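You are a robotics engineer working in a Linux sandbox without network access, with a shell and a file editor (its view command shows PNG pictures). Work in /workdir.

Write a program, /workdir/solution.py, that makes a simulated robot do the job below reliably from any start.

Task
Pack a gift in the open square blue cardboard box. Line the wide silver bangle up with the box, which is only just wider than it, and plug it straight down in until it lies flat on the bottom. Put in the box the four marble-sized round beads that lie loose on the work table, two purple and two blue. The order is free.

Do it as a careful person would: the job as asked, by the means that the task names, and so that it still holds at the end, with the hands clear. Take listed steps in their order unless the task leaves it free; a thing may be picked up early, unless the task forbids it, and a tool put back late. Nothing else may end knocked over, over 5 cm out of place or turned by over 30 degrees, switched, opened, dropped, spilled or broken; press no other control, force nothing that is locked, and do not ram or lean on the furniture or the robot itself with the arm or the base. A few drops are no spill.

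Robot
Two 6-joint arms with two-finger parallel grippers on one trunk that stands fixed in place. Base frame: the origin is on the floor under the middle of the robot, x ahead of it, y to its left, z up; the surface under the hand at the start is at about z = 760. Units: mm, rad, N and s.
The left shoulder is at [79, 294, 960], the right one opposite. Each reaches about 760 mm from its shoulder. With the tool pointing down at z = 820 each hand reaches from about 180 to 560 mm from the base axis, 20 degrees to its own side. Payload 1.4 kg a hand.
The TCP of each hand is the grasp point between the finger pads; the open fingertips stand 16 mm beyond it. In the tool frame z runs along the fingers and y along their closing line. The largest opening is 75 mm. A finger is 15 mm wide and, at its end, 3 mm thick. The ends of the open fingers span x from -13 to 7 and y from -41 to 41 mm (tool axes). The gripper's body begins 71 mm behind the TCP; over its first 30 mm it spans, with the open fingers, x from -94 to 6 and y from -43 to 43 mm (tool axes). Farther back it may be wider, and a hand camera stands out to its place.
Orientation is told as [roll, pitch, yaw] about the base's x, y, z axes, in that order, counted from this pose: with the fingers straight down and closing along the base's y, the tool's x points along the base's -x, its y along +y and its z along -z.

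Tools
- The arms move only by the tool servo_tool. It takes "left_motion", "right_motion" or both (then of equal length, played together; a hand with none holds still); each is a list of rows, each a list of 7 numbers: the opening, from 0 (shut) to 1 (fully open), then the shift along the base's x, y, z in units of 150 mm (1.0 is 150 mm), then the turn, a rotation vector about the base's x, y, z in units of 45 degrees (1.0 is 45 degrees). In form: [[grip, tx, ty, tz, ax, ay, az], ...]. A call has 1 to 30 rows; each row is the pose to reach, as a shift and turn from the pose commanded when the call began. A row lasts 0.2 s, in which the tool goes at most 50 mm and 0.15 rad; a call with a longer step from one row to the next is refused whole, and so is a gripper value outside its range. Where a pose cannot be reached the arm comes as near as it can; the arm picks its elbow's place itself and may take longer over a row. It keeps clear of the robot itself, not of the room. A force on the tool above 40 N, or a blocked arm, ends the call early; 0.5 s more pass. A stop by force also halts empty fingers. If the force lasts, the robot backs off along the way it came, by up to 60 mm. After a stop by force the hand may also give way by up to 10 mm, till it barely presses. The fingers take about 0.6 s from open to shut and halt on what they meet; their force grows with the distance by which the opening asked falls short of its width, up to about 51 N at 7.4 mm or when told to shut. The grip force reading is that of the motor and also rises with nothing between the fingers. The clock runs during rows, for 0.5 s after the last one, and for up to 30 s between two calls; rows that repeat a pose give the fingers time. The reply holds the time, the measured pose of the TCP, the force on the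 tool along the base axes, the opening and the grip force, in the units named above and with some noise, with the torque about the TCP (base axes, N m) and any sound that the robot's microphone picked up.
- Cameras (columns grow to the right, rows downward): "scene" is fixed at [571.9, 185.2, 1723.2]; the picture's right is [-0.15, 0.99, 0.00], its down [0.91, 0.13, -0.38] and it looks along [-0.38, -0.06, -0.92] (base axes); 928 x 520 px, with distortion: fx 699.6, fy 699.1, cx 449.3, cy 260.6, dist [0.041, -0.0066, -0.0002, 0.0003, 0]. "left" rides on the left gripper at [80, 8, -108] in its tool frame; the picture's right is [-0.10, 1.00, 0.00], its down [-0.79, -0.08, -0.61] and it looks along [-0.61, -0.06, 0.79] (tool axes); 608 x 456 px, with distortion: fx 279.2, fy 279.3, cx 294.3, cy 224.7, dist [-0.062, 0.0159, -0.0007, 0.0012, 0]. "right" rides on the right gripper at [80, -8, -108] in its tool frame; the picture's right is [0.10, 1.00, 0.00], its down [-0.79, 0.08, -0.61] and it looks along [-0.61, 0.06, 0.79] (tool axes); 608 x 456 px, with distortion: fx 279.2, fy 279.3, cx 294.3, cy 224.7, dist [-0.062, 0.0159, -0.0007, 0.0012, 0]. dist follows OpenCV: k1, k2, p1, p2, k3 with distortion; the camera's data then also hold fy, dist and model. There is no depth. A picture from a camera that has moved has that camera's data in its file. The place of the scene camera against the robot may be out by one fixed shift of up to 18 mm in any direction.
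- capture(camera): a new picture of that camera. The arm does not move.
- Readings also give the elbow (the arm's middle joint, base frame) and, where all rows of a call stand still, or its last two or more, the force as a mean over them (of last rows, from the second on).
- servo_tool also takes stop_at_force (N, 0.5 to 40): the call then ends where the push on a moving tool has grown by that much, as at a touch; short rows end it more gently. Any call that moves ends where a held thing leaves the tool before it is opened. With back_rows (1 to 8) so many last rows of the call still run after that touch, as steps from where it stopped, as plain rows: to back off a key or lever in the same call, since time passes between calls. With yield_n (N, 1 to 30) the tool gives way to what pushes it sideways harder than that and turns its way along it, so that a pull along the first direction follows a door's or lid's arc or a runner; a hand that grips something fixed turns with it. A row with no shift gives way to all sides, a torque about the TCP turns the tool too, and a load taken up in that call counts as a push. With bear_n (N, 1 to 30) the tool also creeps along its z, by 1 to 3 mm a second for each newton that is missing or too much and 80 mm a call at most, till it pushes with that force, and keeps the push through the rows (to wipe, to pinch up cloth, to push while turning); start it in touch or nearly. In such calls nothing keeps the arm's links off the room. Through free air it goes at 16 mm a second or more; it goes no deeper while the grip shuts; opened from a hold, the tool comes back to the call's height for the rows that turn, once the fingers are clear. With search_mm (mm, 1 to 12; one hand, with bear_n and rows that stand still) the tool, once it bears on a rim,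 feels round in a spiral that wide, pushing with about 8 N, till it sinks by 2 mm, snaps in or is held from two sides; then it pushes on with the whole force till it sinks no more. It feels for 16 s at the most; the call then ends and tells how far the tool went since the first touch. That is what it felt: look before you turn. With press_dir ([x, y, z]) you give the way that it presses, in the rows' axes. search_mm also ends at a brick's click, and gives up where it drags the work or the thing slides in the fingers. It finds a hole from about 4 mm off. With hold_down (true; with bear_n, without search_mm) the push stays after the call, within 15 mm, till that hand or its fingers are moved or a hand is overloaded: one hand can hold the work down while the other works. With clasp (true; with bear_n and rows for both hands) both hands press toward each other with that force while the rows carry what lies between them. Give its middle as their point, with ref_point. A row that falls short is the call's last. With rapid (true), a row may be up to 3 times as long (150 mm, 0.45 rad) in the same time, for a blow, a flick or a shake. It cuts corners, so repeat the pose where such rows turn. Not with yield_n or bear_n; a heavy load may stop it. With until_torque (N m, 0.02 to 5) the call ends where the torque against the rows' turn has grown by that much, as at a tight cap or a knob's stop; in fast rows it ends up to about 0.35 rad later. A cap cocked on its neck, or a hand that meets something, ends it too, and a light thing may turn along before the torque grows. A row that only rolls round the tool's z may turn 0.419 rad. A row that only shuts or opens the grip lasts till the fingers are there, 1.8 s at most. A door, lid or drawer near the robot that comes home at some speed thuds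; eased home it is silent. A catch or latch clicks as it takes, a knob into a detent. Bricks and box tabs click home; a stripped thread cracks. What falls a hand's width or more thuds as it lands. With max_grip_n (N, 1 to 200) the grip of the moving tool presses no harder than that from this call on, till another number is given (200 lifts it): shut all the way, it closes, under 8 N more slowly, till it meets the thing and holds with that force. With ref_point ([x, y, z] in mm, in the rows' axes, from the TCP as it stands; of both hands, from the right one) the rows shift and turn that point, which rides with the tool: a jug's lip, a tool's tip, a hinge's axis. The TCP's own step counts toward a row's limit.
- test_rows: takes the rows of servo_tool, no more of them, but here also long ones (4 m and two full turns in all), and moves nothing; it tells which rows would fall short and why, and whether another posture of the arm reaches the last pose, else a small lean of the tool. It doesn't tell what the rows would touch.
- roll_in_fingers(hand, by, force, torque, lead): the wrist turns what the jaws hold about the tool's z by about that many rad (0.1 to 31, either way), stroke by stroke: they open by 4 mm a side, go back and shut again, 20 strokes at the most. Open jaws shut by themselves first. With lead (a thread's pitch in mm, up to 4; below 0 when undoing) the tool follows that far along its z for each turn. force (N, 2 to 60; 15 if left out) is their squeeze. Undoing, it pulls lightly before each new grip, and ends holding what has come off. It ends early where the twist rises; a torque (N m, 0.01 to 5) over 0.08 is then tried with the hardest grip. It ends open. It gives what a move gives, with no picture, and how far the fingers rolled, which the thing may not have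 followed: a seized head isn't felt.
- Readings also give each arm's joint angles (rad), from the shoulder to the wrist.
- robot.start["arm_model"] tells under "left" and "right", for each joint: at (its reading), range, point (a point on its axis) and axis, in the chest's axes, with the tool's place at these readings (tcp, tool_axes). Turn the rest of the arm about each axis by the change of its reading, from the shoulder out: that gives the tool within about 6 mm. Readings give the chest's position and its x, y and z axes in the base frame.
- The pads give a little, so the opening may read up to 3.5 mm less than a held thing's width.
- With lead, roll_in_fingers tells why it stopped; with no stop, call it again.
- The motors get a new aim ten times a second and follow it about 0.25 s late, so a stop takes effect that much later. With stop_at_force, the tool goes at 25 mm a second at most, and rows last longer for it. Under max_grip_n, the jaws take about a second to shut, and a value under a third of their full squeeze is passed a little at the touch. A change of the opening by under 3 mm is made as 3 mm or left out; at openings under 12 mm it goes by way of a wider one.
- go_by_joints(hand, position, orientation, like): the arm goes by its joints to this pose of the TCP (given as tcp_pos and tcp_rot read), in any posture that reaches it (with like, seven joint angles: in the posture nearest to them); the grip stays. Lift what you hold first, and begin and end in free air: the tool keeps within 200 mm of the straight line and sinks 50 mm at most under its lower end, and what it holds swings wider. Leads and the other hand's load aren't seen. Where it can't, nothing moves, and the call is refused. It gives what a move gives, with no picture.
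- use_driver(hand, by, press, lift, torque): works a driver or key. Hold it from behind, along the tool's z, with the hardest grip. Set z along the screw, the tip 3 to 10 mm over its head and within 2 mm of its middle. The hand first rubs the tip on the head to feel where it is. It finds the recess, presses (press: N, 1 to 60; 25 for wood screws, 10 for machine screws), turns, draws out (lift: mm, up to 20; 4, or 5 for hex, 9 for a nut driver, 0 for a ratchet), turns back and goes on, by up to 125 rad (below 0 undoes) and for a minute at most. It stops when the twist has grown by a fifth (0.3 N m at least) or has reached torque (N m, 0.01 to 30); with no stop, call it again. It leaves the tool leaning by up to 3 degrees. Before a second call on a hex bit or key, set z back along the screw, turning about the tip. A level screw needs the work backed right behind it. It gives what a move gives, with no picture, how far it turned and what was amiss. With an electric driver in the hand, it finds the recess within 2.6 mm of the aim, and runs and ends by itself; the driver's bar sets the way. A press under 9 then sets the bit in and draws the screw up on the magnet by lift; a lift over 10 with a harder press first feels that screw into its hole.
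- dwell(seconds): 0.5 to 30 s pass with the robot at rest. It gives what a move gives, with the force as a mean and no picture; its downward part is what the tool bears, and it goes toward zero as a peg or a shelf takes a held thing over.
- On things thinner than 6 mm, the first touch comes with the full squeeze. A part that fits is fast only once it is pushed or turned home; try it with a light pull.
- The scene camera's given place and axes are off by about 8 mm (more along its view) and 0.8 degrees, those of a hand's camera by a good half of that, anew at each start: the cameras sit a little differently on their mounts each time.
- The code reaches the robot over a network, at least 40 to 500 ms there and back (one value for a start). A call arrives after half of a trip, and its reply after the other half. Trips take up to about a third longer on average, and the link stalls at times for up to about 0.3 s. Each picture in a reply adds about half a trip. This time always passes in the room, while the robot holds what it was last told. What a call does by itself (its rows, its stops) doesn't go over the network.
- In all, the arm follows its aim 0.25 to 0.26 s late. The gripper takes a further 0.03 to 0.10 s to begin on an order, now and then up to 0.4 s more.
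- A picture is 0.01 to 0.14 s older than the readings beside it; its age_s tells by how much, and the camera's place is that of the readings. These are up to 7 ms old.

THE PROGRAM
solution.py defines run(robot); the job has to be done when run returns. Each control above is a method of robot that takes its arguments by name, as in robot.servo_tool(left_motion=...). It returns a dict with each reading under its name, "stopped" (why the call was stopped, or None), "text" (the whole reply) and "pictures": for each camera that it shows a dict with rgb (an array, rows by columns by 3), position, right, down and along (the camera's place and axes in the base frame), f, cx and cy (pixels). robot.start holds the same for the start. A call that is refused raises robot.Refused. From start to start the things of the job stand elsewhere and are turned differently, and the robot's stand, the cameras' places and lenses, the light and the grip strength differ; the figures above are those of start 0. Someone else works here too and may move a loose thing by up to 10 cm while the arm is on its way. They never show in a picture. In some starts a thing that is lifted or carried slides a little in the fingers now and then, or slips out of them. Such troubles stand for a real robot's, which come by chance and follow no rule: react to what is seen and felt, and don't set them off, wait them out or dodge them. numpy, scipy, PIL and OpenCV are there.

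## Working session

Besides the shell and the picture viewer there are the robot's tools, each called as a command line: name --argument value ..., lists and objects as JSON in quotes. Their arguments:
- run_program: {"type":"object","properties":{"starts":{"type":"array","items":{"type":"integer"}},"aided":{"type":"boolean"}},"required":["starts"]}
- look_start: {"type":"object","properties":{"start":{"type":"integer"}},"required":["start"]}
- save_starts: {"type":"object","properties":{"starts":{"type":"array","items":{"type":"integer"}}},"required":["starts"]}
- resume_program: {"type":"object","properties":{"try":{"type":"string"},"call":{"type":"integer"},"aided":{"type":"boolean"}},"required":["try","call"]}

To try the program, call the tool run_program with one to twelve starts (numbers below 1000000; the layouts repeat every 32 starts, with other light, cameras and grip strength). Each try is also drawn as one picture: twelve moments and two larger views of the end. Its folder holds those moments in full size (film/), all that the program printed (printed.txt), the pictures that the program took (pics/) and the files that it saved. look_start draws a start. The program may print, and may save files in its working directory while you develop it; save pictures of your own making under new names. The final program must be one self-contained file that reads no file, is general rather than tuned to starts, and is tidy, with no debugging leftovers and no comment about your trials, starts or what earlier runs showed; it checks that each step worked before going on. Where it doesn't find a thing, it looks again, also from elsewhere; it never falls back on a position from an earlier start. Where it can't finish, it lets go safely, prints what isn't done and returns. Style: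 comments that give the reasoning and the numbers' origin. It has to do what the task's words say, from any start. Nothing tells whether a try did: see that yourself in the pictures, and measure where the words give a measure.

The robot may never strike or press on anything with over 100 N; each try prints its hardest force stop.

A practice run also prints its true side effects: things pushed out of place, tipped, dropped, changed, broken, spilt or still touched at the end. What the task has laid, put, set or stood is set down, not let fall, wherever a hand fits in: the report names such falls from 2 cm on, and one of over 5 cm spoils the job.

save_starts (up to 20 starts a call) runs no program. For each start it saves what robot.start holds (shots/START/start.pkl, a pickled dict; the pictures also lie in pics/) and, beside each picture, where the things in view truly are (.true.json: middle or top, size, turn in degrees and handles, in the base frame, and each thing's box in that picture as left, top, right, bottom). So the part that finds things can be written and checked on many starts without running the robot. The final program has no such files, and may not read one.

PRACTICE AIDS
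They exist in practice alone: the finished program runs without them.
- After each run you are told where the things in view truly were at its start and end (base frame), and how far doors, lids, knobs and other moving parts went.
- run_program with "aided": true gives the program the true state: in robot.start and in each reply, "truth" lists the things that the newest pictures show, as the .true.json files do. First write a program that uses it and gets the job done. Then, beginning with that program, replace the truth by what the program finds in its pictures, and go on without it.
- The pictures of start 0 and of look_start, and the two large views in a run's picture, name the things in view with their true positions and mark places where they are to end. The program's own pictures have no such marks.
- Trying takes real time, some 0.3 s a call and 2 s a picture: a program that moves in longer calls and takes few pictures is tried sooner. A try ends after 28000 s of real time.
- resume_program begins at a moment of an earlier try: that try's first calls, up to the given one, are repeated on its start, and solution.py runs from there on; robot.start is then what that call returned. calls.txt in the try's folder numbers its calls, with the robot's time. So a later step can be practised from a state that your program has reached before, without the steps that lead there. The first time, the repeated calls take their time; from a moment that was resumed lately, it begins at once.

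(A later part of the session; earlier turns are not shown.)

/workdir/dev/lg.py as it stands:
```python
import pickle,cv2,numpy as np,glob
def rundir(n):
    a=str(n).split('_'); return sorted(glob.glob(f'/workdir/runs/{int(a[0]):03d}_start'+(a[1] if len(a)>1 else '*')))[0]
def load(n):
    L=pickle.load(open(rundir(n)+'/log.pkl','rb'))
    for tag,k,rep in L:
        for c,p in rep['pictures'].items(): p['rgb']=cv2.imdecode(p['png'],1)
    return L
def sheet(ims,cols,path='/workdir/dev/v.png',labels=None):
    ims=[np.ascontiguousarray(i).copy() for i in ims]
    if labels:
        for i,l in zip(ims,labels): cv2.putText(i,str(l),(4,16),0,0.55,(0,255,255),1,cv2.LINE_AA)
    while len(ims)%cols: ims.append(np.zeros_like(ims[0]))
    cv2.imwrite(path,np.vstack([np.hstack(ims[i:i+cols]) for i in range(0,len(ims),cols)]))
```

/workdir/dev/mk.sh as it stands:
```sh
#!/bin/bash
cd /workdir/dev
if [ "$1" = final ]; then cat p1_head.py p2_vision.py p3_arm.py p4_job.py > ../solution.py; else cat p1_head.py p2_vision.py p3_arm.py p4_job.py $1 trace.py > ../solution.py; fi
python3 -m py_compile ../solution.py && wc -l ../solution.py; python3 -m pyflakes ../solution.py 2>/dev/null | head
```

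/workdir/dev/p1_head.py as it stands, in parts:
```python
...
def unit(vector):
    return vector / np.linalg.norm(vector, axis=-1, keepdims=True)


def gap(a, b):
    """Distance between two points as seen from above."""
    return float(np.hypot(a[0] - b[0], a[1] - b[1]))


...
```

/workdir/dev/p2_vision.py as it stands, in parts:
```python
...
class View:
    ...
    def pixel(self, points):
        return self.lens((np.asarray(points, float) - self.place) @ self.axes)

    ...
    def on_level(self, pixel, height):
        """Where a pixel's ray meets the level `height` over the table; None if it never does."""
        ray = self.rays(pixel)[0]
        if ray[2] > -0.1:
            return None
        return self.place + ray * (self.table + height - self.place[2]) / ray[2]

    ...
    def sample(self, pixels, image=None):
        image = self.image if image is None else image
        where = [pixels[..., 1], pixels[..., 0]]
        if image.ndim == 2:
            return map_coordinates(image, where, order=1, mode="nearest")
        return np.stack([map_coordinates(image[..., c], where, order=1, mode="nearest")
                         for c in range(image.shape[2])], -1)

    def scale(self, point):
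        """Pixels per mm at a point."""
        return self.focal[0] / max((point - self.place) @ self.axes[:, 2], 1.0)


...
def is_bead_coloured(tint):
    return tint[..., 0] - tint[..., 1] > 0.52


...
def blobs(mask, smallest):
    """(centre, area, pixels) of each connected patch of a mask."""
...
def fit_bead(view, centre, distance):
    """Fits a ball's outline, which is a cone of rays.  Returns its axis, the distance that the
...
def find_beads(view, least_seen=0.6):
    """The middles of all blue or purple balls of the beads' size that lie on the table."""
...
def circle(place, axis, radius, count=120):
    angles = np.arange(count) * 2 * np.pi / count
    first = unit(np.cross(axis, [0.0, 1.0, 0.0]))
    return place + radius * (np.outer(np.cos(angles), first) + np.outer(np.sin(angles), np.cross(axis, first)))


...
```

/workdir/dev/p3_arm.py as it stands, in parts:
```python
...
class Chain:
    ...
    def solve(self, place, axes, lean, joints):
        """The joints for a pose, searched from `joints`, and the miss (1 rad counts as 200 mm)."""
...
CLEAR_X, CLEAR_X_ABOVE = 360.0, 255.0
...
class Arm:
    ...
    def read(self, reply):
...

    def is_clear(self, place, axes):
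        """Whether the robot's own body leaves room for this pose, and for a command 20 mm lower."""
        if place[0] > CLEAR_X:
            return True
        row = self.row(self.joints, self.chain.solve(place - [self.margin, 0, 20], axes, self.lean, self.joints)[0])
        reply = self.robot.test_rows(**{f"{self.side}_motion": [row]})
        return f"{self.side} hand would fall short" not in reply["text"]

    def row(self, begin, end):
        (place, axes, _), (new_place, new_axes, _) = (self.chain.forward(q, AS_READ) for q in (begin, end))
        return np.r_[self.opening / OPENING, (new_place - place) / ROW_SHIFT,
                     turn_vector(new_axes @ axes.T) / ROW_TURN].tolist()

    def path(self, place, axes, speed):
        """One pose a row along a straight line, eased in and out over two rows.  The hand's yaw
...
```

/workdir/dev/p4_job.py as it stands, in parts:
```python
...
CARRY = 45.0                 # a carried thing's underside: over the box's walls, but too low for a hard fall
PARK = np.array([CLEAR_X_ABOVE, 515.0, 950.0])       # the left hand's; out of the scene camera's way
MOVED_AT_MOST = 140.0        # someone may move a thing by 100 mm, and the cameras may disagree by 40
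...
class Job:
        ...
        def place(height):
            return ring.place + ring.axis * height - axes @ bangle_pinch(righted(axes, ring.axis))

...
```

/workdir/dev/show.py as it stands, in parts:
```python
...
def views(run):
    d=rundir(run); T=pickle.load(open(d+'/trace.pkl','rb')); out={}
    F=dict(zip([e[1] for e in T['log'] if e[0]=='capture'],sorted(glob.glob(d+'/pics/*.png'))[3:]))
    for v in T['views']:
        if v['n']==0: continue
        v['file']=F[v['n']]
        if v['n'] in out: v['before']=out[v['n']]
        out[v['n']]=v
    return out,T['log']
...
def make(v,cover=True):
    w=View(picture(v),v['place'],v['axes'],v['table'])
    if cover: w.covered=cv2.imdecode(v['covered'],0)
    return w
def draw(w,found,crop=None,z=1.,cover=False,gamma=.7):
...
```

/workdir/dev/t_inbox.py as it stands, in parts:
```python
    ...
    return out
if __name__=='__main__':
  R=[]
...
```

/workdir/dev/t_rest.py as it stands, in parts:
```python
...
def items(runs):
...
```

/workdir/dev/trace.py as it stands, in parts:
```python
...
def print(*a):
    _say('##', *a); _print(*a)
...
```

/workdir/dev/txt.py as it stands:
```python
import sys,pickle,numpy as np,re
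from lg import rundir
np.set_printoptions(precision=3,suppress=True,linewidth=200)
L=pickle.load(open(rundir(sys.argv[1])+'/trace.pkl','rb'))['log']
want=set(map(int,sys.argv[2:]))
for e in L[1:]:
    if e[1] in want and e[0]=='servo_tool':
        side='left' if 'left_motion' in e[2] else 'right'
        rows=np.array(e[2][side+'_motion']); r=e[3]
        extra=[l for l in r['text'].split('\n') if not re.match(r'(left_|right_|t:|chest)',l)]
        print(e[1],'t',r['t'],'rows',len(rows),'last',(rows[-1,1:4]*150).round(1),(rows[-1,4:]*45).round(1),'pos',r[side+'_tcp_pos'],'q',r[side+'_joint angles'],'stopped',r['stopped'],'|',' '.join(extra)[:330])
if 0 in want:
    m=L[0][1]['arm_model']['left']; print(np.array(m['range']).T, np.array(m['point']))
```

```bash
cd /workdir/dev && python3 - <<'EOF'
s=open('p3_arm.py').read()
a=s[s.index("    def is_clear"):s.index("    def row(self")]
b='''    def is_clear(self, place, axes):
        """Whether the robot's body leaves room for this pose, and for a command 20 mm below it.
        The other arm doesn't count: it is parked before this one moves."""
        if place[0] > CLEAR_X:
            return True
        row = self.row(self.joints, self.chain.solve(place - [self.margin, 0, 20], axes, self.lean, self.joints)[0])
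        return "robot's body" not in self.robot.test_rows(**{f"{self.side}_motion": [row]})["text"]

'''
open('p3_arm.py','w').write(s.replace(a,b))
s=open('p4_job.py').read()
s=s.replace("515.0, 950.0])       # the left","515.0, 950.0])   # the left")
open('p4_job.py','w').write(s)
EOF
grep -h "\] test" ../runs/020_start43/trace.txt | cut -c1-60 | tail -12; ./mk.sh
```

```text
[75] test every row is in reach
[80] test every row is in reach
[100] test every row is in reach
[101] test every row is in reach
[121] test every row is in reach
[122] test every row is in reach
[149] test left hand would fall short: row 1 (row 1: the arm
[150] test left hand would fall short: row 1 (row 1: the arm
[151] test every row is in reach
[156] test left hand would fall short: row 1 (row 1: the arm
[157] test left hand would fall short: row 1 (row 1: the arm
[158] test every row is in reach
1668 ../solution.py
```

run_program --starts '[75,43,97,108]'

```text
start 75: the program ran to its end; ended at 577 s after 1335 calls; force stops 0; side effects: none; picture: runs/033_start75/film.png
truly, at the start (base frame, mm): silver bangle middle [455.0, 249.0, 769.0], turned 160.0 degrees; gift box middle [333.0, -83.0, 773.0], turned 129.0 degrees; large amethyst bead middle [291.0, -167.0, 768.0], turned -47.0 degrees; large amethyst bead middle [261.0, 299.0, 768.0], turned -91.0 degrees; large lapis bead middle [347.0, -251.0, 768.0], turned -138.0 degrees; large lapis bead middle [440.0, -124.0, 768.0], turned 76.0 degrees; round pendant blank middle [566.0, -32.0, 761.0], turned -90.0 degrees; turquoise bead middle [575.0, 455.0, 764.0], turned -43.0 degrees; round-nose pliers handle middle [589.0, -215.0, 764.0], turned to -0.0 degrees (shut 17.0, open 0.0); flat-nose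 pliers middle [607.0, 373.0, 764.0], turned -18.0 degrees; round-nose pliers middle [613.0, -242.0, 764.0], turned 28.0 degrees; steel bench block middle [590.0, 570.0, 769.0], turned -84.0 degrees; flat-nose pliers handle middle [610.0, 408.0, 764.0], turned to -0.0 degrees (shut 17.0, open 0.0); copper disc middle [565.0, 635.0, 761.0], turned -90.0 degrees; peacock pendant middle [588.0, 47.0, 766.0], turned -90.0 degrees; stone bead link middle [609.0, 32.0, 764.0], turned -90.0 degrees
truly, at the end (base frame, mm): silver bangle middle [320.0, -76.0, 773.0], turned 115.0 degrees; gift box middle [320.0, -76.0, 773.0], turned 129.0 degrees; large amethyst bead middle [332.0, -61.0, 772.0], turned -35.0 degrees; large amethyst bead middle [327.0, -85.0, 772.0], turned -93.0 degrees; large lapis bead middle [303.0, -85.0, 772.0], turned -90.0 degrees; large lapis bead middle [314.0, -74.0, 772.0], turned 91.0 degrees; leather polishing block middle [570.0, -480.0, 772.0], turned -20.0 degrees; turquoise bead middle [575.0, 455.0, 764.0], turned -43.0 degrees; copper disc middle [565.0, 635.0, 761.0], turned -90.0 degrees; steel bench block middle [590.0, 570.0, 769.0], turned -84.0 degrees; flat-nose pliers middle [607.0, 373.0, 764.0], turned -18.0 degrees; flat-nose pliers handle middle [610.0, 408.0, 764.0], turned to -0.0 degrees (shut 17.0, open 0.0); copper disc middle [605.0, 650.0, 761.0], turned -90.0 degrees; howlite bead middle [560.0, -305.0, 764.0], turned 4.0 degrees; measuring jug middle [620.0, -680.0, 832.0], turned 155.0 degrees; finger ring middle [630.0, -590.0, 762.0], turned -90.0 degrees
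truly, parts that move: round-nose pliers handle turns from 17 (shut) to 0 (open) degrees: -0 at the start, -0 to -0 on the way, -0 at the end; flat-nose pliers handle turns from 17 (shut) to 0 (open) degrees: -0 at the start, -0 to -0 on the way, -0 at the end; chain-nose pliers handle turns from 17 (shut) to 0 (open) degrees: -0 at the start, -0 to -0 on the way, -0 at the end
a bead isn't where it was seen
a bead isn't where it was seen
a bead isn't where it was seen
a bead isn't where it was seen
a bead isn't where it was seen
a bead isn't where it was seen
a bead isn't where it was seen
a bead isn't where it was seen
a bead isn't where it was seen
a bead isn't where it was seen
a bead isn't where it was seen
a bead isn't where it was seen
a bead isn't where it was seen
a bead isn't where it was seen
a bead isn't where it was seen
a bead isn't where it was seen

start 43: the program ran to its end; ended at 364 s after 303 calls; force stops 1, the hardest at 40 N; side effects: none; picture: runs/033_start43/film.png
truly, at the start (base frame, mm): silver bangle middle [455.0, 249.0, 769.0], turned 160.0 degrees; gift box middle [333.0, -83.0, 773.0], turned 129.0 degrees; large amethyst bead middle [291.0, -167.0, 768.0], turned -47.0 degrees; large amethyst bead middle [261.0, 299.0, 768.0], turned -91.0 degrees; large lapis bead middle [347.0, -251.0, 768.0], turned -138.0 degrees; large lapis bead middle [440.0, -124.0, 768.0], turned 76.0 degrees; round pendant blank middle [566.0, -32.0, 761.0], turned -90.0 degrees; round-nose pliers handle middle [589.0, -215.0, 764.0], turned to -0.0 degrees (shut 17.0, open 0.0); howlite bead middle [560.0, -305.0, 764.0], turned 4.0 degrees; round-nose pliers middle [613.0, -242.0, 764.0], turned 28.0 degrees; peacock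 pendant middle [588.0, 47.0, 766.0], turned -90.0 degrees; chain-nose pliers middle [580.0, 147.0, 764.0], turned -90.0 degrees; stone bead link middle [609.0, 63.0, 764.0], turned 90.0 degrees; stone bead link middle [609.0, 32.0, 764.0], turned -90.0 degrees; chain-nose pliers handle middle [616.0, 155.0, 764.0], turned to -0.0 degrees (shut 17.0, open 0.0); wire-wrapped silk bead middle [626.0, 6.0, 765.0], turned -91.0 degrees
truly, at the end (base frame, mm): silver bangle middle [322.0, -79.0, 773.0], turned 114.0 degrees; gift box middle [322.0, -79.0, 773.0], turned 130.0 degrees; large amethyst bead middle [332.0, -59.0, 772.0], turned -25.0 degrees; large amethyst bead middle [330.0, -86.0, 772.0], turned -94.0 degrees; large lapis bead middle [308.0, -89.0, 772.0], turned -79.0 degrees; large lapis bead middle [318.0, -73.0, 772.0], turned 91.0 degrees; leather polishing block middle [570.0, -480.0, 772.0], turned -20.0 degrees; howlite bead middle [560.0, -305.0, 764.0], turned 4.0 degrees; measuring jug middle [620.0, -680.0, 832.0], turned 155.0 degrees
truly, parts that move: round-nose pliers handle turns from 17 (shut) to 0 (open) degrees: -0 at the start, -0 to -0 on the way, -0 at the end; chain-nose pliers handle turns from 17 (shut) to 0 (open) degrees: -0 at the start, -0 to -0 on the way, -0 at the end; flat-nose pliers handle turns from 17 (shut) to 0 (open) degrees: -0 at the start, -0 to -0 on the way, -0 at the end
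a bead isn't where it was seen

start 97: the program ran to its end; ended at 215 s after 167 calls; force stops 0; side effects: none; picture: runs/033_start97/film.png
truly, at the start (base frame, mm): silver bangle middle [380.0, 260.0, 769.0], turned 3.0 degrees; gift box middle [414.0, 48.0, 773.0], turned -94.0 degrees; large amethyst bead middle [313.0, -301.0, 768.0], turned 20.0 degrees; large amethyst bead middle [266.0, 387.0, 768.0], turned 56.0 degrees; large lapis bead middle [296.0, -238.0, 768.0], turned -101.0 degrees; large lapis bead middle [287.0, -132.0, 768.0], turned -18.0 degrees; chain-nose pliers middle [580.0, 97.0, 764.0], turned -90.0 degrees; chain-nose pliers handle middle [616.0, 105.0, 764.0], turned to -0.0 degrees (shut 17.0, open 0.0); peacock pendant middle [588.0, -3.0, 766.0], turned -90.0 degrees; stone bead link middle [609.0, 13.0, 764.0], turned 90.0 degrees; round pendant blank middle [566.0, -82.0, 761.0], turned -90.0 degrees; stone bead link middle [609.0, -18.0, 764.0], turned -90.0 degrees; wire-wrapped silk bead middle [633.0, 34.0, 765.0], turned -128.0 degrees; flat-nose pliers middle [607.0, 323.0, 764.0], turned -18.0 degrees; wire-wrapped silk bead middle [626.0, -44.0, 765.0], turned -91.0 degrees; flat-nose pliers handle middle [610.0, 358.0, 764.0], turned to -0.0 degrees (shut 17.0, open 0.0)
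truly, at the end (base frame, mm): silver bangle middle [406.0, 46.0, 773.0], turned -25.0 degrees; gift box middle [406.0, 46.0, 773.0], turned -93.0 degrees; large amethyst bead middle [394.0, 48.0, 772.0], turned 65.0 degrees; large amethyst bead middle [410.0, 58.0, 772.0], turned 128.0 degrees; large lapis bead middle [416.0, 25.0, 772.0], turned -87.0 degrees; large lapis bead middle [420.0, 44.0, 772.0], turned 3.0 degrees; leather polishing block middle [570.0, -530.0, 772.0], turned -20.0 degrees; copper disc middle [565.0, 585.0, 761.0], turned -90.0 degrees; steel bench block middle [590.0, 520.0, 769.0], turned -84.0 degrees; howlite bead middle [560.0, -355.0, 764.0], turned 4.0 degrees; turquoise bead middle [575.0, 405.0, 764.0], turned -43.0 degrees; copper disc middle [605.0, 600.0, 761.0], turned -90.0 degrees; copper disc middle [632.0, 573.0, 761.0], turned -90.0 degrees; flat-nose pliers middle [607.0, 323.0, 764.0], turned -18.0 degrees; flat-nose pliers handle middle [610.0, 358.0, 764.0], turned to -0.0 degrees (shut 17.0, open 0.0); round-nose pliers middle [613.0, -292.0, 764.0], turned 28.0 degrees
truly, parts that move: chain-nose pliers handle turns from 17 (shut) to 0 (open) degrees: -0 at the start, -0 to -0 on the way, -0 at the end; flat-nose pliers handle turns from 17 (shut) to 0 (open) degrees: -0 at the start, -0 to -0 on the way, -0 at the end; round-nose pliers handle turns from 17 (shut) to 0 (open) degrees: -0 at the start, -0 to -0 on the way, -0 at the end

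start 108: the program ran to its end; ended at 253 s after 232 calls; force stops 0; side effects: none; picture: runs/033_start108/film.png
truly, at the start (base frame, mm): silver bangle middle [317.0, 110.0, 769.0], turned 102.0 degrees; gift box middle [351.0, -75.0, 773.0], turned -127.0 degrees; large amethyst bead middle [365.0, -308.0, 768.0], turned -19.0 degrees; large amethyst bead middle [334.0, 379.0, 768.0], turned -110.0 degrees; large lapis bead middle [441.0, -377.0, 768.0], turned 156.0 degrees; large lapis bead middle [341.0, -158.0, 768.0], turned 65.0 degrees; howlite bead middle [560.0, -355.0, 764.0], turned 4.0 degrees; round-nose pliers handle middle [589.0, -265.0, 764.0], turned to -0.0 degrees (shut 17.0, open 0.0); round-nose pliers middle [613.0, -292.0, 764.0], turned 28.0 degrees; round pendant blank middle [566.0, -82.0, 761.0], turned -90.0 degrees; chain-nose pliers middle [580.0, 97.0, 764.0], turned -90.0 degrees; peacock pendant middle [588.0, -3.0, 766.0], turned -90.0 degrees; stone bead link middle [609.0, 13.0, 764.0], turned 90.0 degrees; stone bead link middle [609.0, -18.0, 764.0], turned -90.0 degrees; chain-nose pliers handle middle [616.0, 105.0, 764.0], turned to -0.0 degrees (shut 17.0, open 0.0); wire-wrapped silk bead middle [626.0, -44.0, 765.0], turned -91.0 degrees
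truly, at the end (base frame, mm): silver bangle middle [346.0, -90.0, 773.0], turned 82.0 degrees; gift box middle [345.0, -90.0, 773.0], turned -131.0 degrees; large amethyst bead middle [330.0, -107.0, 772.0], turned -40.0 degrees; large amethyst bead middle [340.0, -76.0, 772.0], turned -180.0 degrees; large lapis bead middle [357.0, -97.0, 772.0], turned -129.0 degrees; large lapis bead middle [364.0, -76.0, 772.0], turned 69.0 degrees; leather polishing block middle [570.0, -530.0, 772.0], turned -20.0 degrees; howlite bead middle [560.0, -355.0, 764.0], turned 4.0 degrees; round-nose pliers middle [613.0, -292.0, 764.0], turned 28.0 degrees; measuring jug middle [620.0, -730.0, 832.0], turned 155.0 degrees
truly, parts that move: round-nose pliers handle turns from 17 (shut) to 0 (open) degrees: -0 at the start, -0 to -0 on the way, -0 at the end; chain-nose pliers handle turns from 17 (shut) to 0 (open) degrees: -0 at the start, -0 to -0 on the way, -0 at the end; flat-nose pliers handle turns from 17 (shut) to 0 (open) degrees: -0 at the start, -0 to -0 on the way, -0 at the end
```

```bash
cd /workdir/dev && f=../runs/033_start75/trace.txt; n=$(grep -B3 -m1 "## a bead isn't" $f | grep -o '^\[[0-9]*' | tail -1 | tr -d '['); echo $n; python3 tt.py 33_75 $((n-75)) $((n+4)) | cut -c1-200 | grep -v "test " | tail -22; grep -c "\] test" $f; echo; f=../runs/033_start43/trace.txt; grep -n -B7 -A7 "stopped in" $f | cut -c1-260;  n=$(grep -B3 -m1 "## a bead isn't" $f | grep -o '^\[[0-9]*' | tail -1 | tr -d '['); echo $n; python3 tt.py 33_43 $((n-20)) $((n+4)) | cut -c1-200 | grep -v "test " | tail -12
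```

```text
111
[36] t=56 l press moved [-2.8 2.7 -12.1] turned [-1.1 1.9 0] F [-0.7, 1.6, 25.2] [-0.02, 0.25, 0.01] w 50.9
[37] t=58 l press moved [-1.7 2.3 -5.4] turned [0.5 0.3 -0] F [0.6, -0.7, 31.1] [-0.04, 0.17, 0.04] w 50.9
[38] t=60 l press moved [4.8 -4.5 10.5] turned [-1.3 -0.8 0.4] F [-2.6, 5.8, 2.4] [0.0, 0.02, -0.05] w 50.9
[39] t=61 l press moved [1.5 0.4 0.3] turned [-0.2 -0.1 0.2] F [0.6, -2.2, -0.5] [0.02, 0.0, -0.01] w 50.9
[40] t=62 l opening 35 -> 35.0 force 0.0 moved [0.2 0.2 -0.1] F [1.3, -0.9, -0.2]
[41] t=64 l to [315.5 -82.4 828.8] rpy [-1.2 -10.3 -54.4] err [1 -1.8 -0.2] F [0.0, 0.7, -3.0] w 35.0
[42] t=65 l opening 75 -> 75.0 force 0.0 moved [-0.1 0.2 0.3] F [0.3, 0.3, -2.4]
[43] t=66 l to [324.6 -91.7 856.7] rpy [0 -10 -56] err [1.4 -3 3.1] F [-4.3, 7.5, -0.4] w 75.0
[44] left TRUE  | Box [317.9 -84.9 765.4] yaw 36.6 lean [0.4 0.1] 0.85 |  | Ring [318.3 -84 787.4] lean [-0.6 -0.1] 0.89
[107] t=71 l opening 34 -> 34.1 force 0.1 moved [0.1 -0.4 -0.1] F [0.3, -0.1, 0.7]
[108] t=75 l to [257 285.8 849.9] rpy [-0 -10 -54.5] err [0.9 -0.8 2.4] F [3.7, -1.4, -0.9] w 34.1
[109] left TRUE  | Bead [262 303 773.4]
[110] t=77 l to [261.1 304.3 806.4] rpy [-0 -10 -54.5] err [-1.9 -0.3 0.7] F [-2.8, -0.1, 2.0] w 34.1
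[111] left TRUE  | 
## a bead isn't where it was seen
[112] t=78 l to [259.2 304 828.4] rpy [-0.2 -9.8 -54.5] err [0.7 0.6 2.9] F [-0.5, -0.5, -2.6] w 34.1
[113] t=83 l to [255 515 950] rpy [0 0 50] err [1.3 -1.4 0.3] F [-3.4, -3.3, -2.8] w 34.1
[114] scene TRUE  | Box [323.9 -57.7 747.4] yaw 39.0 lean [0.1 0.1] 1.00 |  | Bead [438 -102.5 768] | Bead [346.8 -227 768] | Bead [291.9 -144.4 768] | Bead [262.7 312.2 768]
1000

178-[146] t=178 r to [321.2 -85.6 819.9] rpy [  0.  -10.   39.4] d [31.4 86.8 -0.7] err [ 1.1 -1.6 -0.3] [-0.1 -0.   0.2] F [1.5, -0.4, -0.4] w 14.8  
179-[147] capture right
180-     fit_box Box [324.  -82.3 758.4] yaw 38.8 lean [-1.1  0. ] 1.00 (0.1s)
181-     find_packed  (0.0s)
182-[148] t=180 r to [329.9 -74.7 805.6] rpy [  0.  -10.   39.4] d [  7.6  12.5 -14.4] err [-0.2 -0.2 -0.1] [-0.1  0.2  0.1] F [-2.3, -2.8, 0.8] w 14.8  
183-[149] capture right
184-     fit_box Box [322.5 -82.4 758.7] yaw 39.1 lean [ 1.3 -0.1] 0.97 (0.1s)
185:[150] t=183 r to [330.6 -74.8 771.3] rpy [  0.  -10.   39.4] d [  0.9   0.1 -34. ] err [-1.2 -1.   8.7] [-0.3 -0.1 -0. ] F [0.0, 0.6, 1.0] w 15.1 stopped in row 7 (right hand): the force on the tool passed its limit at 40 N (the readings are from after the
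186-[151] t=185 r to [330.6 -74.8 763.3] rpy [  0.  -10.   39.4] d [  1.2   1.  -16.7] err [-1.  -0.8 16.1] [-0.2 -0.  -0. ] F [-3.0, -1.0, 11.2] w 15.1  
187-[153] t=189 r opening 19 -> 19.1 force 0.0 moved [0.  0.3 0.3] F [-1.3, 0.0, 0.8]  
188-[154] t=190 r to [329.8 -75.4 821.4] rpy [ -0.1 -10.1  39.4] d [ 0.   0.  41.1] err [-0.7 -0.7 -1.7] [ 0.   0.2 -0. ] F [-0.8, 0.7, -2.6] w 19.1  
189-[155] t=192 r opening 75 -> 74.9 force 0.0 moved [0.2 0.  0.4] F [0.2, -0.2, -2.3]  
190-[156] t=194 r to [323.5 -82.4 848.4] rpy [  0.  -10.   39.5] d [-5.8 -6.3 28.3] err [ 0.2 -0.2 -1.1] [ 0.   0.  -0.1] F [-0.5, 0.4, -2.1] w 74.9  
191-[157] capture right
192-     fit_box Box [325.4 -84.2 759. ] yaw 38.9 lean [0.6 0.2] 0.92 (0.1s)
119
[111] t=130 l to [259.6 291.7 839.1] rpy [0 -10 -52.8] err [-1.3 -0.3 -0.8] F [2.5, -1.2, 0.2] w 34.6
[112] left TRUE  | Bead [260.7 303.1 773.4]
[113] t=132 l to [259.8 304.4 806.4] rpy [0 -10 -52.8] err [-0.9 0.6 -2.4] F [-0.4, -1.2, 1.4] w 34.6
[114] left TRUE  | Bead [259.6 304.3 773.4]
[115] t=135 l to [258.6 305.6 790.4] rpy [0 -10 -52.8] err [-0.4 1 -1.8] F [0.1, -1.2, 2.0] w 34.6
[116] t=136 l to [258.6 305.6 774.4] rpy [0 -10 -52.8] err [-1.1 0.9 3.2] F [-3.3, -1.1, 11.1] w 34.6
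[117] t=138 l to [258.6 305.6 766.4] rpy [0 -10 -52.8] err [-1.2 1.3 10.3] F [-6.7, -1.7, 25.3] w 34.2
[119] left TRUE  | 
## a bead isn't where it was seen
[120] t=142 l to [257.5 306.5 823.8] rpy [-0.3 -9.2 -52.7] err [1 0.4 -0.3] F [1.0, -0.7, -2.4] w 34.6
[121] t=146 l to [255 515 950] rpy [0 0 50] err [0.1 -0.3 -0.7] F [-3.2, -2.9, -2.1] w 34.6
[122] scene TRUE  | Box [316.2 -107.3 759.5] yaw 40.4 lean [0 0.1] 0.89 |  | Bead [285.3 -197 768] | Bead [342.3 -281.2 768] | Bead [434.3 -150.7 768] | Bead [253.1 270.1 768]
```

```bash
cd /workdir/dev && python3 show.py 33_75 109 111 && cp v.png v0.png; python3 show.py 33_43 114 119 && python3 -c "
import cv2,numpy as np
cv2.imwrite('v0.png',np.vstack([cv2.imread('v0.png'),cv2.imread('v.png')]))"; python3 tt.py 33_75 45 106 | cut -c1-100 | awk '{print $2,$3,$4,$12,$13,$14,$15,$16}' | uniq -c | head; python3 txt.py 33_43 150; cat ../runs/0[23]*/trace.txt | grep -c "stopped in"; grep -H "stopped in" ../runs/02[4-9]*/trace.txt ../runs/03*/trace.txt | cut -c9-200
```

```text
     56 test left hand the arm would meet the
150 t 183.2 rows 7 last [ -2.8  -4.4 -36.2] [-0.1  2.   0.1] pos [329.4, -75.8, 781.1] q [0.691, 0.595, 0.0, 1.873, 0.564, 1.566, 0.005] stopped stopped in row 7 (right hand): the force on the tool passed its limit at 40 N (the readings are from after the stop); the commanded pose is now the measured one | right joints allow a turn about the tool's z of: [2.094, -2.094] stops so far: 1, the hardest at 40 N stopped in row 7 (right hand): the force on the tool passed its limit at 40 N (the readings are from after the stop); the commanded pose is now the measured one
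4
028_start6/trace.txt:[46] t=79 l press moved [ 9.9 -5.5 13.4] turned [-1.5 -2.5  0.4] F [3.2, -2.7, -0.5] [0.03, 0.0, 0.0] w 52.5 stopped in row 8 (left hand): the force on the tool passed its
033_start43/trace.txt:[150] t=183 r to [330.6 -74.8 771.3] rpy [  0.  -10.   39.4] d [  0.9   0.1 -34. ] err [-1.2 -1.   8.7] [-0.3 -0.1 -0. ] F [0.0, 0.6, 1.0] w 15.1 stopped in row 7 (right 
```

View /workdir/dev/v0.png

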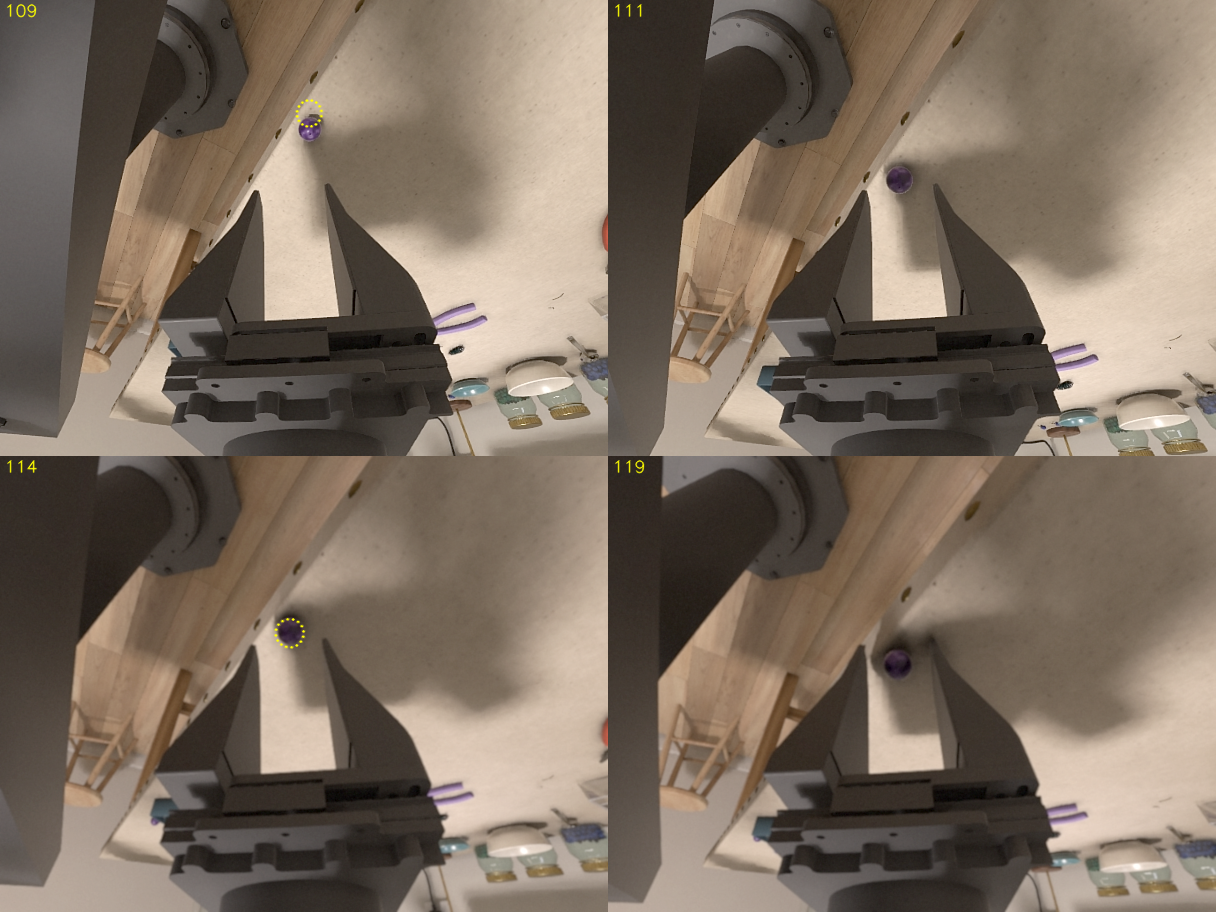

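```bash
cd /workdir/dev && cat > t_b.py <<'EOF'
from show import *
np.set_printoptions(precision=2,suppress=True)
ims=[]
for run,n,c in (('33_75',109,(310,128)),('33_75',111,(291,179)),('33_43',114,(290,176)),('33_43',119,(289,207))):
    V,_=views(run); w=make(V[n])
    mask = cv2.morphologyEx(is_bead_coloured(w.tint).astype(np.uint8), cv2.MORPH_CLOSE, np.ones((3, 3)))
    x,y=c; t=w.tint[y-6:y+7,x-6:x+7].reshape(-1,2)
    print(run,n,'table tint',w.table_tint,'bead tint',np.median(t,0),'b-g',np.percentile(t[:,0]-t[:,1],[10,50,90]),'rgb',np.median(w.image[y-6:y+7,x-6:x+7].reshape(-1,3),0),'beside',w.tint[y,x+25],w.image[y,x+25], find_beads(w,0.3))
    for centre, area, pixels in blobs(mask, 20):
        if np.hypot(*(centre-c))<30:
            place=w.on_level(centre,8); print('   blob',centre,area/(np.pi*(8*w.scale(place))**2),place,fit_bead(w,centre,np.linalg.norm(place-w.place)),np.linalg.norm(place-w.place))
    im=draw(w,[('Bead',(b,b,1)) for b in find_beads(w,0.3)],(x-30,y-30,x+30,y+30),5)
    m=cv2.resize(np.clip((w.tint[...,0]-w.tint[...,1])[y-30:y+30,x-30:x+30]*255,0,255).astype(np.uint8),None,fx=5,fy=5,interpolation=0)
    m=cv2.cvtColor(m,cv2.COLOR_GRAY2BGR); m[m[...,0]>0.52*255,2]=255
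    ims.append(np.vstack([im,m]))
cv2.imwrite('v0.png',np.hstack(ims))
EOF
python3 t_b.py
```

```text
33_75 109 table tint [-0.28 -0.13] bead tint [ 0.47 -0.37] b-g [0.65 0.84 0.99] rgb [64. 36. 80.] beside [-0.06 -0.03] [129. 111.  92.] [array([267.93, 293.66, 773.39])]
   blob [309.02 129.21] 0.7295976674696727 [268.31 293.29 773.39] (array([ 0.3 , -0.38, -0.87]), np.float64(213.80136119081055), np.float64(0.75)) 199.85329314397595
33_75 111 table tint [-0.25 -0.12] bead tint [ 0.28 -0.31] b-g [0.39 0.59 0.73] rgb [29. 18. 29.] beside [-0.15 -0.05] [74. 61. 48.] []
   blob [288.32 179.4 ] 0.2926885677456356 [259.66 299.1  773.39] (array([ 0.3 , -0.54, -0.79]), np.float64(234.4023047810285), np.float64(0.2708333333333333)) 165.48985505265622
33_43 114 table tint [-0.26 -0.13] bead tint [ 0.29 -0.32] b-g [0.4  0.61 0.71] rgb [26. 16. 26.] beside [-0.15 -0.05] [66. 55. 43.] [array([259.6 , 304.35, 773.42])]
   blob [288.41 176.89] 0.31610786965460375 [259.25 304.06 773.42] (array([ 0.31, -0.52, -0.8 ]), np.float64(190.07347058200358), np.float64(0.3125)) 161.75771796248515
33_43 119 table tint [-0.25 -0.13] bead tint [ 0.19 -0.33] b-g [0.38 0.53 0.73] rgb [22. 13. 21.] beside [-0.17 -0.06] [46. 37. 28.] []
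   blob [287.82 210.27] 0.3031559416001131 [260.4  300.65 768.81] (array([ 0.36, -0.59, -0.72]), np.float64(161.23660187031612), np.float64(0.25)) 148.89836780558096
```

View /workdir/dev/v0.png

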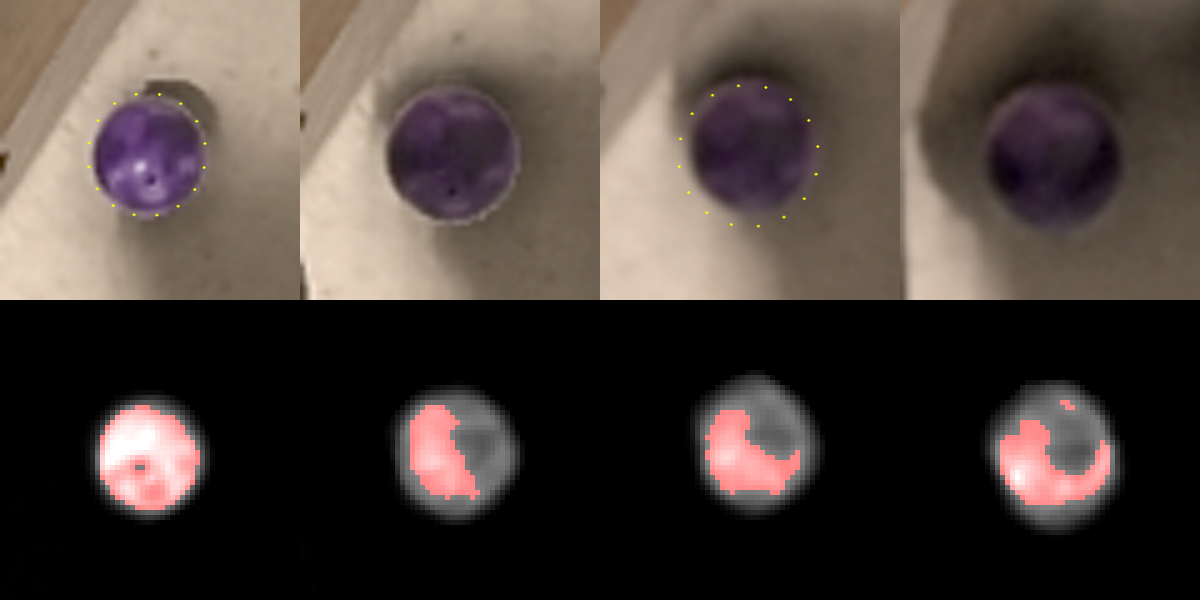

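```bash
cd /workdir/dev && cat > t_b2.py <<'EOF'
from show import *
import glob,os
from multiprocessing import Pool
G=globals()
def old(t): return t[...,0]-t[...,1]>0.52
def mk(k,th=0.52): return lambda t: t[...,0]-t[...,1]-k*np.minimum(t[...,1],0)>th
VARS=[old,mk(0.7),mk(1.0),mk(0.5,0.42),mk(0.7,0.40)]
def job(run):
    V,_=views(run); out=[]
    for n,v in sorted(V.items()):
        if not v['info'] or not 30<v['info']['width']<38 or any(k!='Bead' for k,_ in v['found']): continue
        w=make(v); p=v['info']['place']
        G['is_bead_coloured']=VARS[1]
        bs=[b for b in find_beads(w,0.3) if gap(b,p)<30]
        if not bs: out.append((run,n,None)); continue
        b=bs[0]; c=w.pixel(b); d=np.linalg.norm(b-w.place)
        t=w.sample(w.pixel(np.vstack([circle(b,unit(b-w.place),r,16) for r in (2,4,6)])),w.tint)
        res=[]
        for f in VARS:
            G['is_bead_coloured']=f
            fit=fit_bead(w,c,d); all_=find_beads(w,0.3); near=[x for x in all_ if gap(x,b)<5]
            res.append((fit[2] if fit and near else 0, gap(near[0],b) if near else 0, len(all_)))
        out.append((run,n,np.median(t[:,1])<-0.05,np.percentile(t[:,0]-t[:,1],20),res))
    return out
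if __name__=='__main__':
    runs=[os.path.basename(d).lstrip('0').replace('start','') for d in sorted(glob.glob('../runs/02[56]_*')+glob.glob('../runs/03[13]_*')) if os.path.exists(d+'/trace.pkl')]
    cv2.setNumThreads(1)
    with Pool(2) as p: R=sum(p.map(job,runs),[])
    print('none',[r[:2] for r in R if r[2] is None]); R=[r for r in R if r[2] is not None]
    np.set_printoptions(precision=2,suppress=True)
    for purple in (True,False):
        S=[r for r in R if r[2]==purple]; print('purple' if purple else 'blue',len(S),'b-g p20: pct 0,2,10,50',np.percentile([r[3] for r in S],[0,2,10,50]))
        A=np.array([r[4] for r in S])
        for i in range(len(VARS)): print('  var',i,'seen pct 0,2,10,50',np.percentile(A[:,i,0],[0,2,10,50]),'max shift',A[:,i,1].max().round(2),'total found',A[:,i,2].sum())
EOF
time OMP_NUM_THREADS=1 python3 t_b2.py; cat t_inbox.py
```

```text
none [('25_44', 86), ('25_44', 174), ('31_75', 209), ('33_43', 119), ('33_75', 111), ('33_75', 127), ('33_75', 129), ('33_75', 133), ('33_75', 137), ('33_75', 161), ('33_75', 165), ('33_75', 185), ('33_75', 187), ('33_75', 192), ('33_75', 196), ('33_75', 201), ('33_75', 206), ('33_75', 284), ('33_75', 420), ('33_75', 487), ('33_75', 489), ('33_75', 558), ('33_75', 623), ('33_75', 694), ('33_75', 761), ('33_75', 763), ('33_75', 830), ('33_75', 832), ('33_75', 899), ('33_75', 901), ('33_75', 968), ('33_75', 970), ('33_75', 1037), ('33_75', 1039), ('33_75', 1104), ('33_75', 1106), ('33_75', 1173), ('33_75', 1175), ('33_75', 1240), ('33_75', 1242), ('33_75', 1309), ('33_75', 1311), ('33_75', 1316), ('33_75', 1320)]
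purple 214 b-g p20: pct 0,2,10,50 [0.42 0.46 0.59 0.67]
  var 0 seen pct 0,2,10,50 [0.31 0.4  0.49 0.69] max shift 0.0 total found 371.0
  var 1 seen pct 0,2,10,50 [0.31 0.4  0.49 0.69] max shift 0.0 total found 371.0
  var 2 seen pct 0,2,10,50 [0.31 0.4  0.49 0.69] max shift 0.0 total found 371.0
  var 3 seen pct 0,2,10,50 [0.31 0.4  0.49 0.69] max shift 0.0 total found 371.0
  var 4 seen pct 0,2,10,50 [0.31 0.4  0.49 0.69] max shift 0.0 total found 371.0
blue 221 b-g p20: pct 0,2,10,50 [0.5  0.56 0.62 0.82]
  var 0 seen pct 0,2,10,50 [0.44 0.51 0.58 0.73] max shift 0.0 total found 500.0
  var 1 seen pct 0,2,10,50 [0.44 0.51 0.58 0.73] max shift 0.0 total found 500.0
  var 2 seen pct 0,2,10,50 [0.44 0.51 0.58 0.73] max shift 0.0 total found 500.0
  var 3 seen pct 0,2,10,50 [0.44 0.51 0.58 0.73] max shift 0.0 total found 500.0
  var 4 seen pct 0,2,10,50 [0.44 0.51 0.58 0.73] max shift 0.0 total found 500.0
from show import *
D=pickle.load(open('inbox.pkl','rb'))
def old(view,box):
    view.table=box.place[2]
    return [(b,1) for b in find_beads(view, BOX_FLOOR + BEAD_RADIUS, 0.4) if gap(b, box.place) < BANGLE_INNER - BEAD_RADIUS + 3]
def new(view,box,least=0.15):
    grid = np.stack(np.mgrid[-40:41, -40:41], -1)
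    places = box.place + np.dstack([grid, np.full(grid.shape[:2], BOX_FLOOR + BEAD_RADIUS)])
    pixels = view.pixel(places)
    tint = view.sample(pixels, view.tint)
    coloured = is_bead_coloured(tint) & view.shows(pixels)
    ray = unit(places[40, 40] - view.place)
    def ball(offsets, radius):
        return np.sum(offsets ** 2, -1) - (offsets @ ray[:2]) ** 2 < radius ** 2
    kernel = ball(grid[25:56, 25:56], BEAD_RADIUS).astype(float)
    inside = np.linalg.norm(grid, axis=2) < BANGLE_INNER - BEAD_RADIUS + 2
    out=[]
    for left in (coloured & (tint[..., 1] < -0.05), coloured & (tint[..., 1] >= -0.05)):
        for _ in range(2):
            share = cv2.filter2D(left.astype(float), -1, kernel / kernel.sum()) * inside
            best = np.unravel_index(np.argmax(share), share.shape)
            if share[best] < least: break
            out.append((places[best], share[best]))
            left &= ~ball(grid - grid[best], BEAD_RADIUS + 2)
    return out
if __name__=='__main__':
  R=[]
  for d in D:
    w=make(d['v']); box=Box(*d['box']); row={}
    for name,f in (('new',new),):
        F=[(p-box.place,s) for p,s in f(w,box)]; T=list(d['beads']); res=[]
        for p,s in F:
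            e=[gap(p,t) for t in T]
            if e and min(e)<8: T.pop(int(np.argmin(e))); res.append((s,min(e)))
            else: res.append((s,None))
        row[name]=(res,len(T))
    R.append((d,row))
  pickle.dump(R,open('inbox_res.pkl','wb'))
  for kind,sel in (('open',lambda d:not d['held'] and not d['scene']),('held',lambda d:d['held']),('scene',lambda d:d['scene'])):
    S=[r for d,r in R if sel(d)]; n=sum(len(d['beads']) for d,r in R if sel(d))
    for name in('new',):
        tp=np.array([x for r in S for x in r[name][0] if x[1] is not None]); fp=sorted(round(float(x[0]),2) for r in S for x in r[name][0] if x[1] is None)
        print(kind,name,len(S),'views',n,'beads; found',len(tp),'err',np.percentile(tp[:,1],[50,90,100]).round(1),'low shares',np.sort(tp[:,0])[:12].round(2),'false',fp[::-1][:14],len(fp))
real	1m7.302s
user	1m56.081s
sys	0m1.586s
```

```bash
cd /workdir/dev && sed -i 's/^G=globals()/import show; G=show.__dict__/' t_b2.py && time OMP_NUM_THREADS=1 python3 t_b2.py | cut -c1-700
```

```text
none [('25_44', 86), ('25_44', 174), ('33_75', 127), ('33_75', 129), ('33_75', 133), ('33_75', 137), ('33_75', 161), ('33_75', 165), ('33_75', 185), ('33_75', 187), ('33_75', 192), ('33_75', 196), ('33_75', 201), ('33_75', 206), ('33_75', 284), ('33_75', 420), ('33_75', 487), ('33_75', 489), ('33_75', 558), ('33_75', 623), ('33_75', 763), ('33_75', 832), ('33_75', 899), ('33_75', 901), ('33_75', 970), ('33_75', 1037), ('33_75', 1039), ('33_75', 1104), ('33_75', 1106), ('33_75', 1173), ('33_75', 1175), ('33_75', 1240), ('33_75', 1242), ('33_75', 1309), ('33_75', 1311), ('33_75', 1316), ('33_75', 1320)]
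purple 220 b-g p20: pct 0,2,10,50 [0.37 0.42 0.58 0.67]
  var 0 seen pct 0,2,10,50 [0.   0.   0.48 0.69] max shift 2.12 total found 371.0
  var 1 seen pct 0,2,10,50 [0.4  0.46 0.52 0.69] max shift 0.0 total found 584.0
  var 2 seen pct 0,2,10,50 [0.35 0.46 0.54 0.7 ] max shift 1.89 total found 707.0
  var 3 seen pct 0,2,10,50 [0.35 0.47 0.54 0.69] max shift 1.7 total found 620.0
  var 4 seen pct 0,2,10,50 [0.35 0.46 0.52 0.69] max shift 1.67 total found 758.0
blue 222 b-g p20: pct 0,2,10,50 [0.49 0.56 0.62 0.82]
  var 0 seen pct 0,2,10,50 [0.   0.51 0.58 0.73] max shift 0.36 total found 500.0
  var 1 seen pct 0,2,10,50 [0.42 0.52 0.58 0.73] max shift 0.0 total found 599.0
  var 2 seen pct 0,2,10,50 [0.   0.52 0.6  0.73] max shift 1.22 total found 748.0
  var 3 seen pct 0,2,10,50 [0.5  0.54 0.6  0.73] max shift 2.11 total found 681.0
  var 4 seen pct 0,2,10,50 [0.44 0.51 0.6  0.73] max shift 2.77 total found 868.0
real	1m34.789s
user	2m38.231s
sys	0m1.876s
```

```bash
cd /workdir/dev && ls ../runs/033_start75/pics | sed -n '14,24p' | tr '\n' ' '; sed -i "s#sorted(glob.glob(d+'/pics/\*.png'))\[3:\]#sorted(glob.glob(d+'/pics/*.png'),key=lambda f:int(f.split('/')[-1].split('_')[0]))[3:]#" show.py && cat > t_b3.py <<'EOF'
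from t_b2 import *
def job(run):
    V,_=views(run); out=[]; crops=[]
    for n,v in sorted(V.items()):
        scene=v['pic']['f']>500
        if not scene and (not v['info'] or not 30<v['info']['width']<38 or any(k!='Bead' for k,_ in v['found'])): continue
        if run=='33_75' and n>500: continue
        w=make(v); least=0.6 if scene else 0.3
        G['is_bead_coloured']=old; A=find_beads(w,least)
        G['is_bead_coloured']=VARS[1]; B=find_beads(w,least)
        p=None if scene else v['info']['place']
        if not scene and not [b for b in B if gap(b,p)<30]: out.append(('miss',run,n))
        for b in B:
            if all(gap(a,b)>5 for a in A):
                c=w.pixel(b); f=fit_bead(w,c,np.linalg.norm(b-w.place))
                out.append(('new',run,n,scene,b,0 if scene else gap(b,p),f and f[2],np.linalg.norm(b-w.place),cv2.getRectSubPix(w.image[...,::-1].astype(np.uint8),(40,40),tuple(map(float,c)))))
    return out
if __name__=='__main__':
    runs=[os.path.basename(d).lstrip('0').replace('start','') for d in sorted(glob.glob('../runs/02[56]_*')+glob.glob('../runs/03[13]_*')) if os.path.exists(d+'/trace.pkl')]
    cv2.setNumThreads(1)
    with Pool(2) as p: R=sum(p.map(job,runs),[])
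    print([r[1:] for r in R if r[0]=='miss']); N=[r for r in R if r[0]=='new']
    print('scene',[(r[1],r[2],r[4].round()) for r in N if r[3]])
    N=sorted([r for r in N if not r[3]],key=lambda r:r[5]); print(len(N),[round(r[5]) for r in N[:60]])
    N=N[:20]+N[20::max(1,len(N)//40)][:40]
    sheet([cv2.resize(r[-1],None,fx=2.5,fy=2.5) for r in N],12,labels=[round(r[5]) for r in N])
EOF
OMP_NUM_THREADS=1 python3 t_b3.py | cut -c1-600
```

```text
015_left.png 018_left.json 018_left.png 024_left.json 024_left.png 026_left.json 026_left.png 029_left.json 029_left.png 034_left.json 034_left.png [('25_44', 86), ('25_44', 174)]
scene [('31_73', 3, array([648.,  82., 768.])), ('31_73', 36, array([648.,  83., 768.])), ('31_73', 191, array([648.,  82., 768.])), ('31_78', 3, array([656., 123., 768.])), ('31_78', 138, array([448., 111., 768.])), ('31_78', 204, array([656., 123., 768.]))]
361 [0, 1, 1, 1, 1, 5, 9, 82, 110, 119, 171, 176, 182, 182, 184, 187, 191, 202, 204, 205, 211, 213, 216, 219, 222, 225, 227, 229, 235, 246, 246, 247, 249, 253, 255, 260, 261, 261, 263, 265, 266, 268, 274, 281, 286, 293, 297, 298, 300, 300, 302, 305, 305, 305, 305, 305, 307, 308, 308, 310]
```

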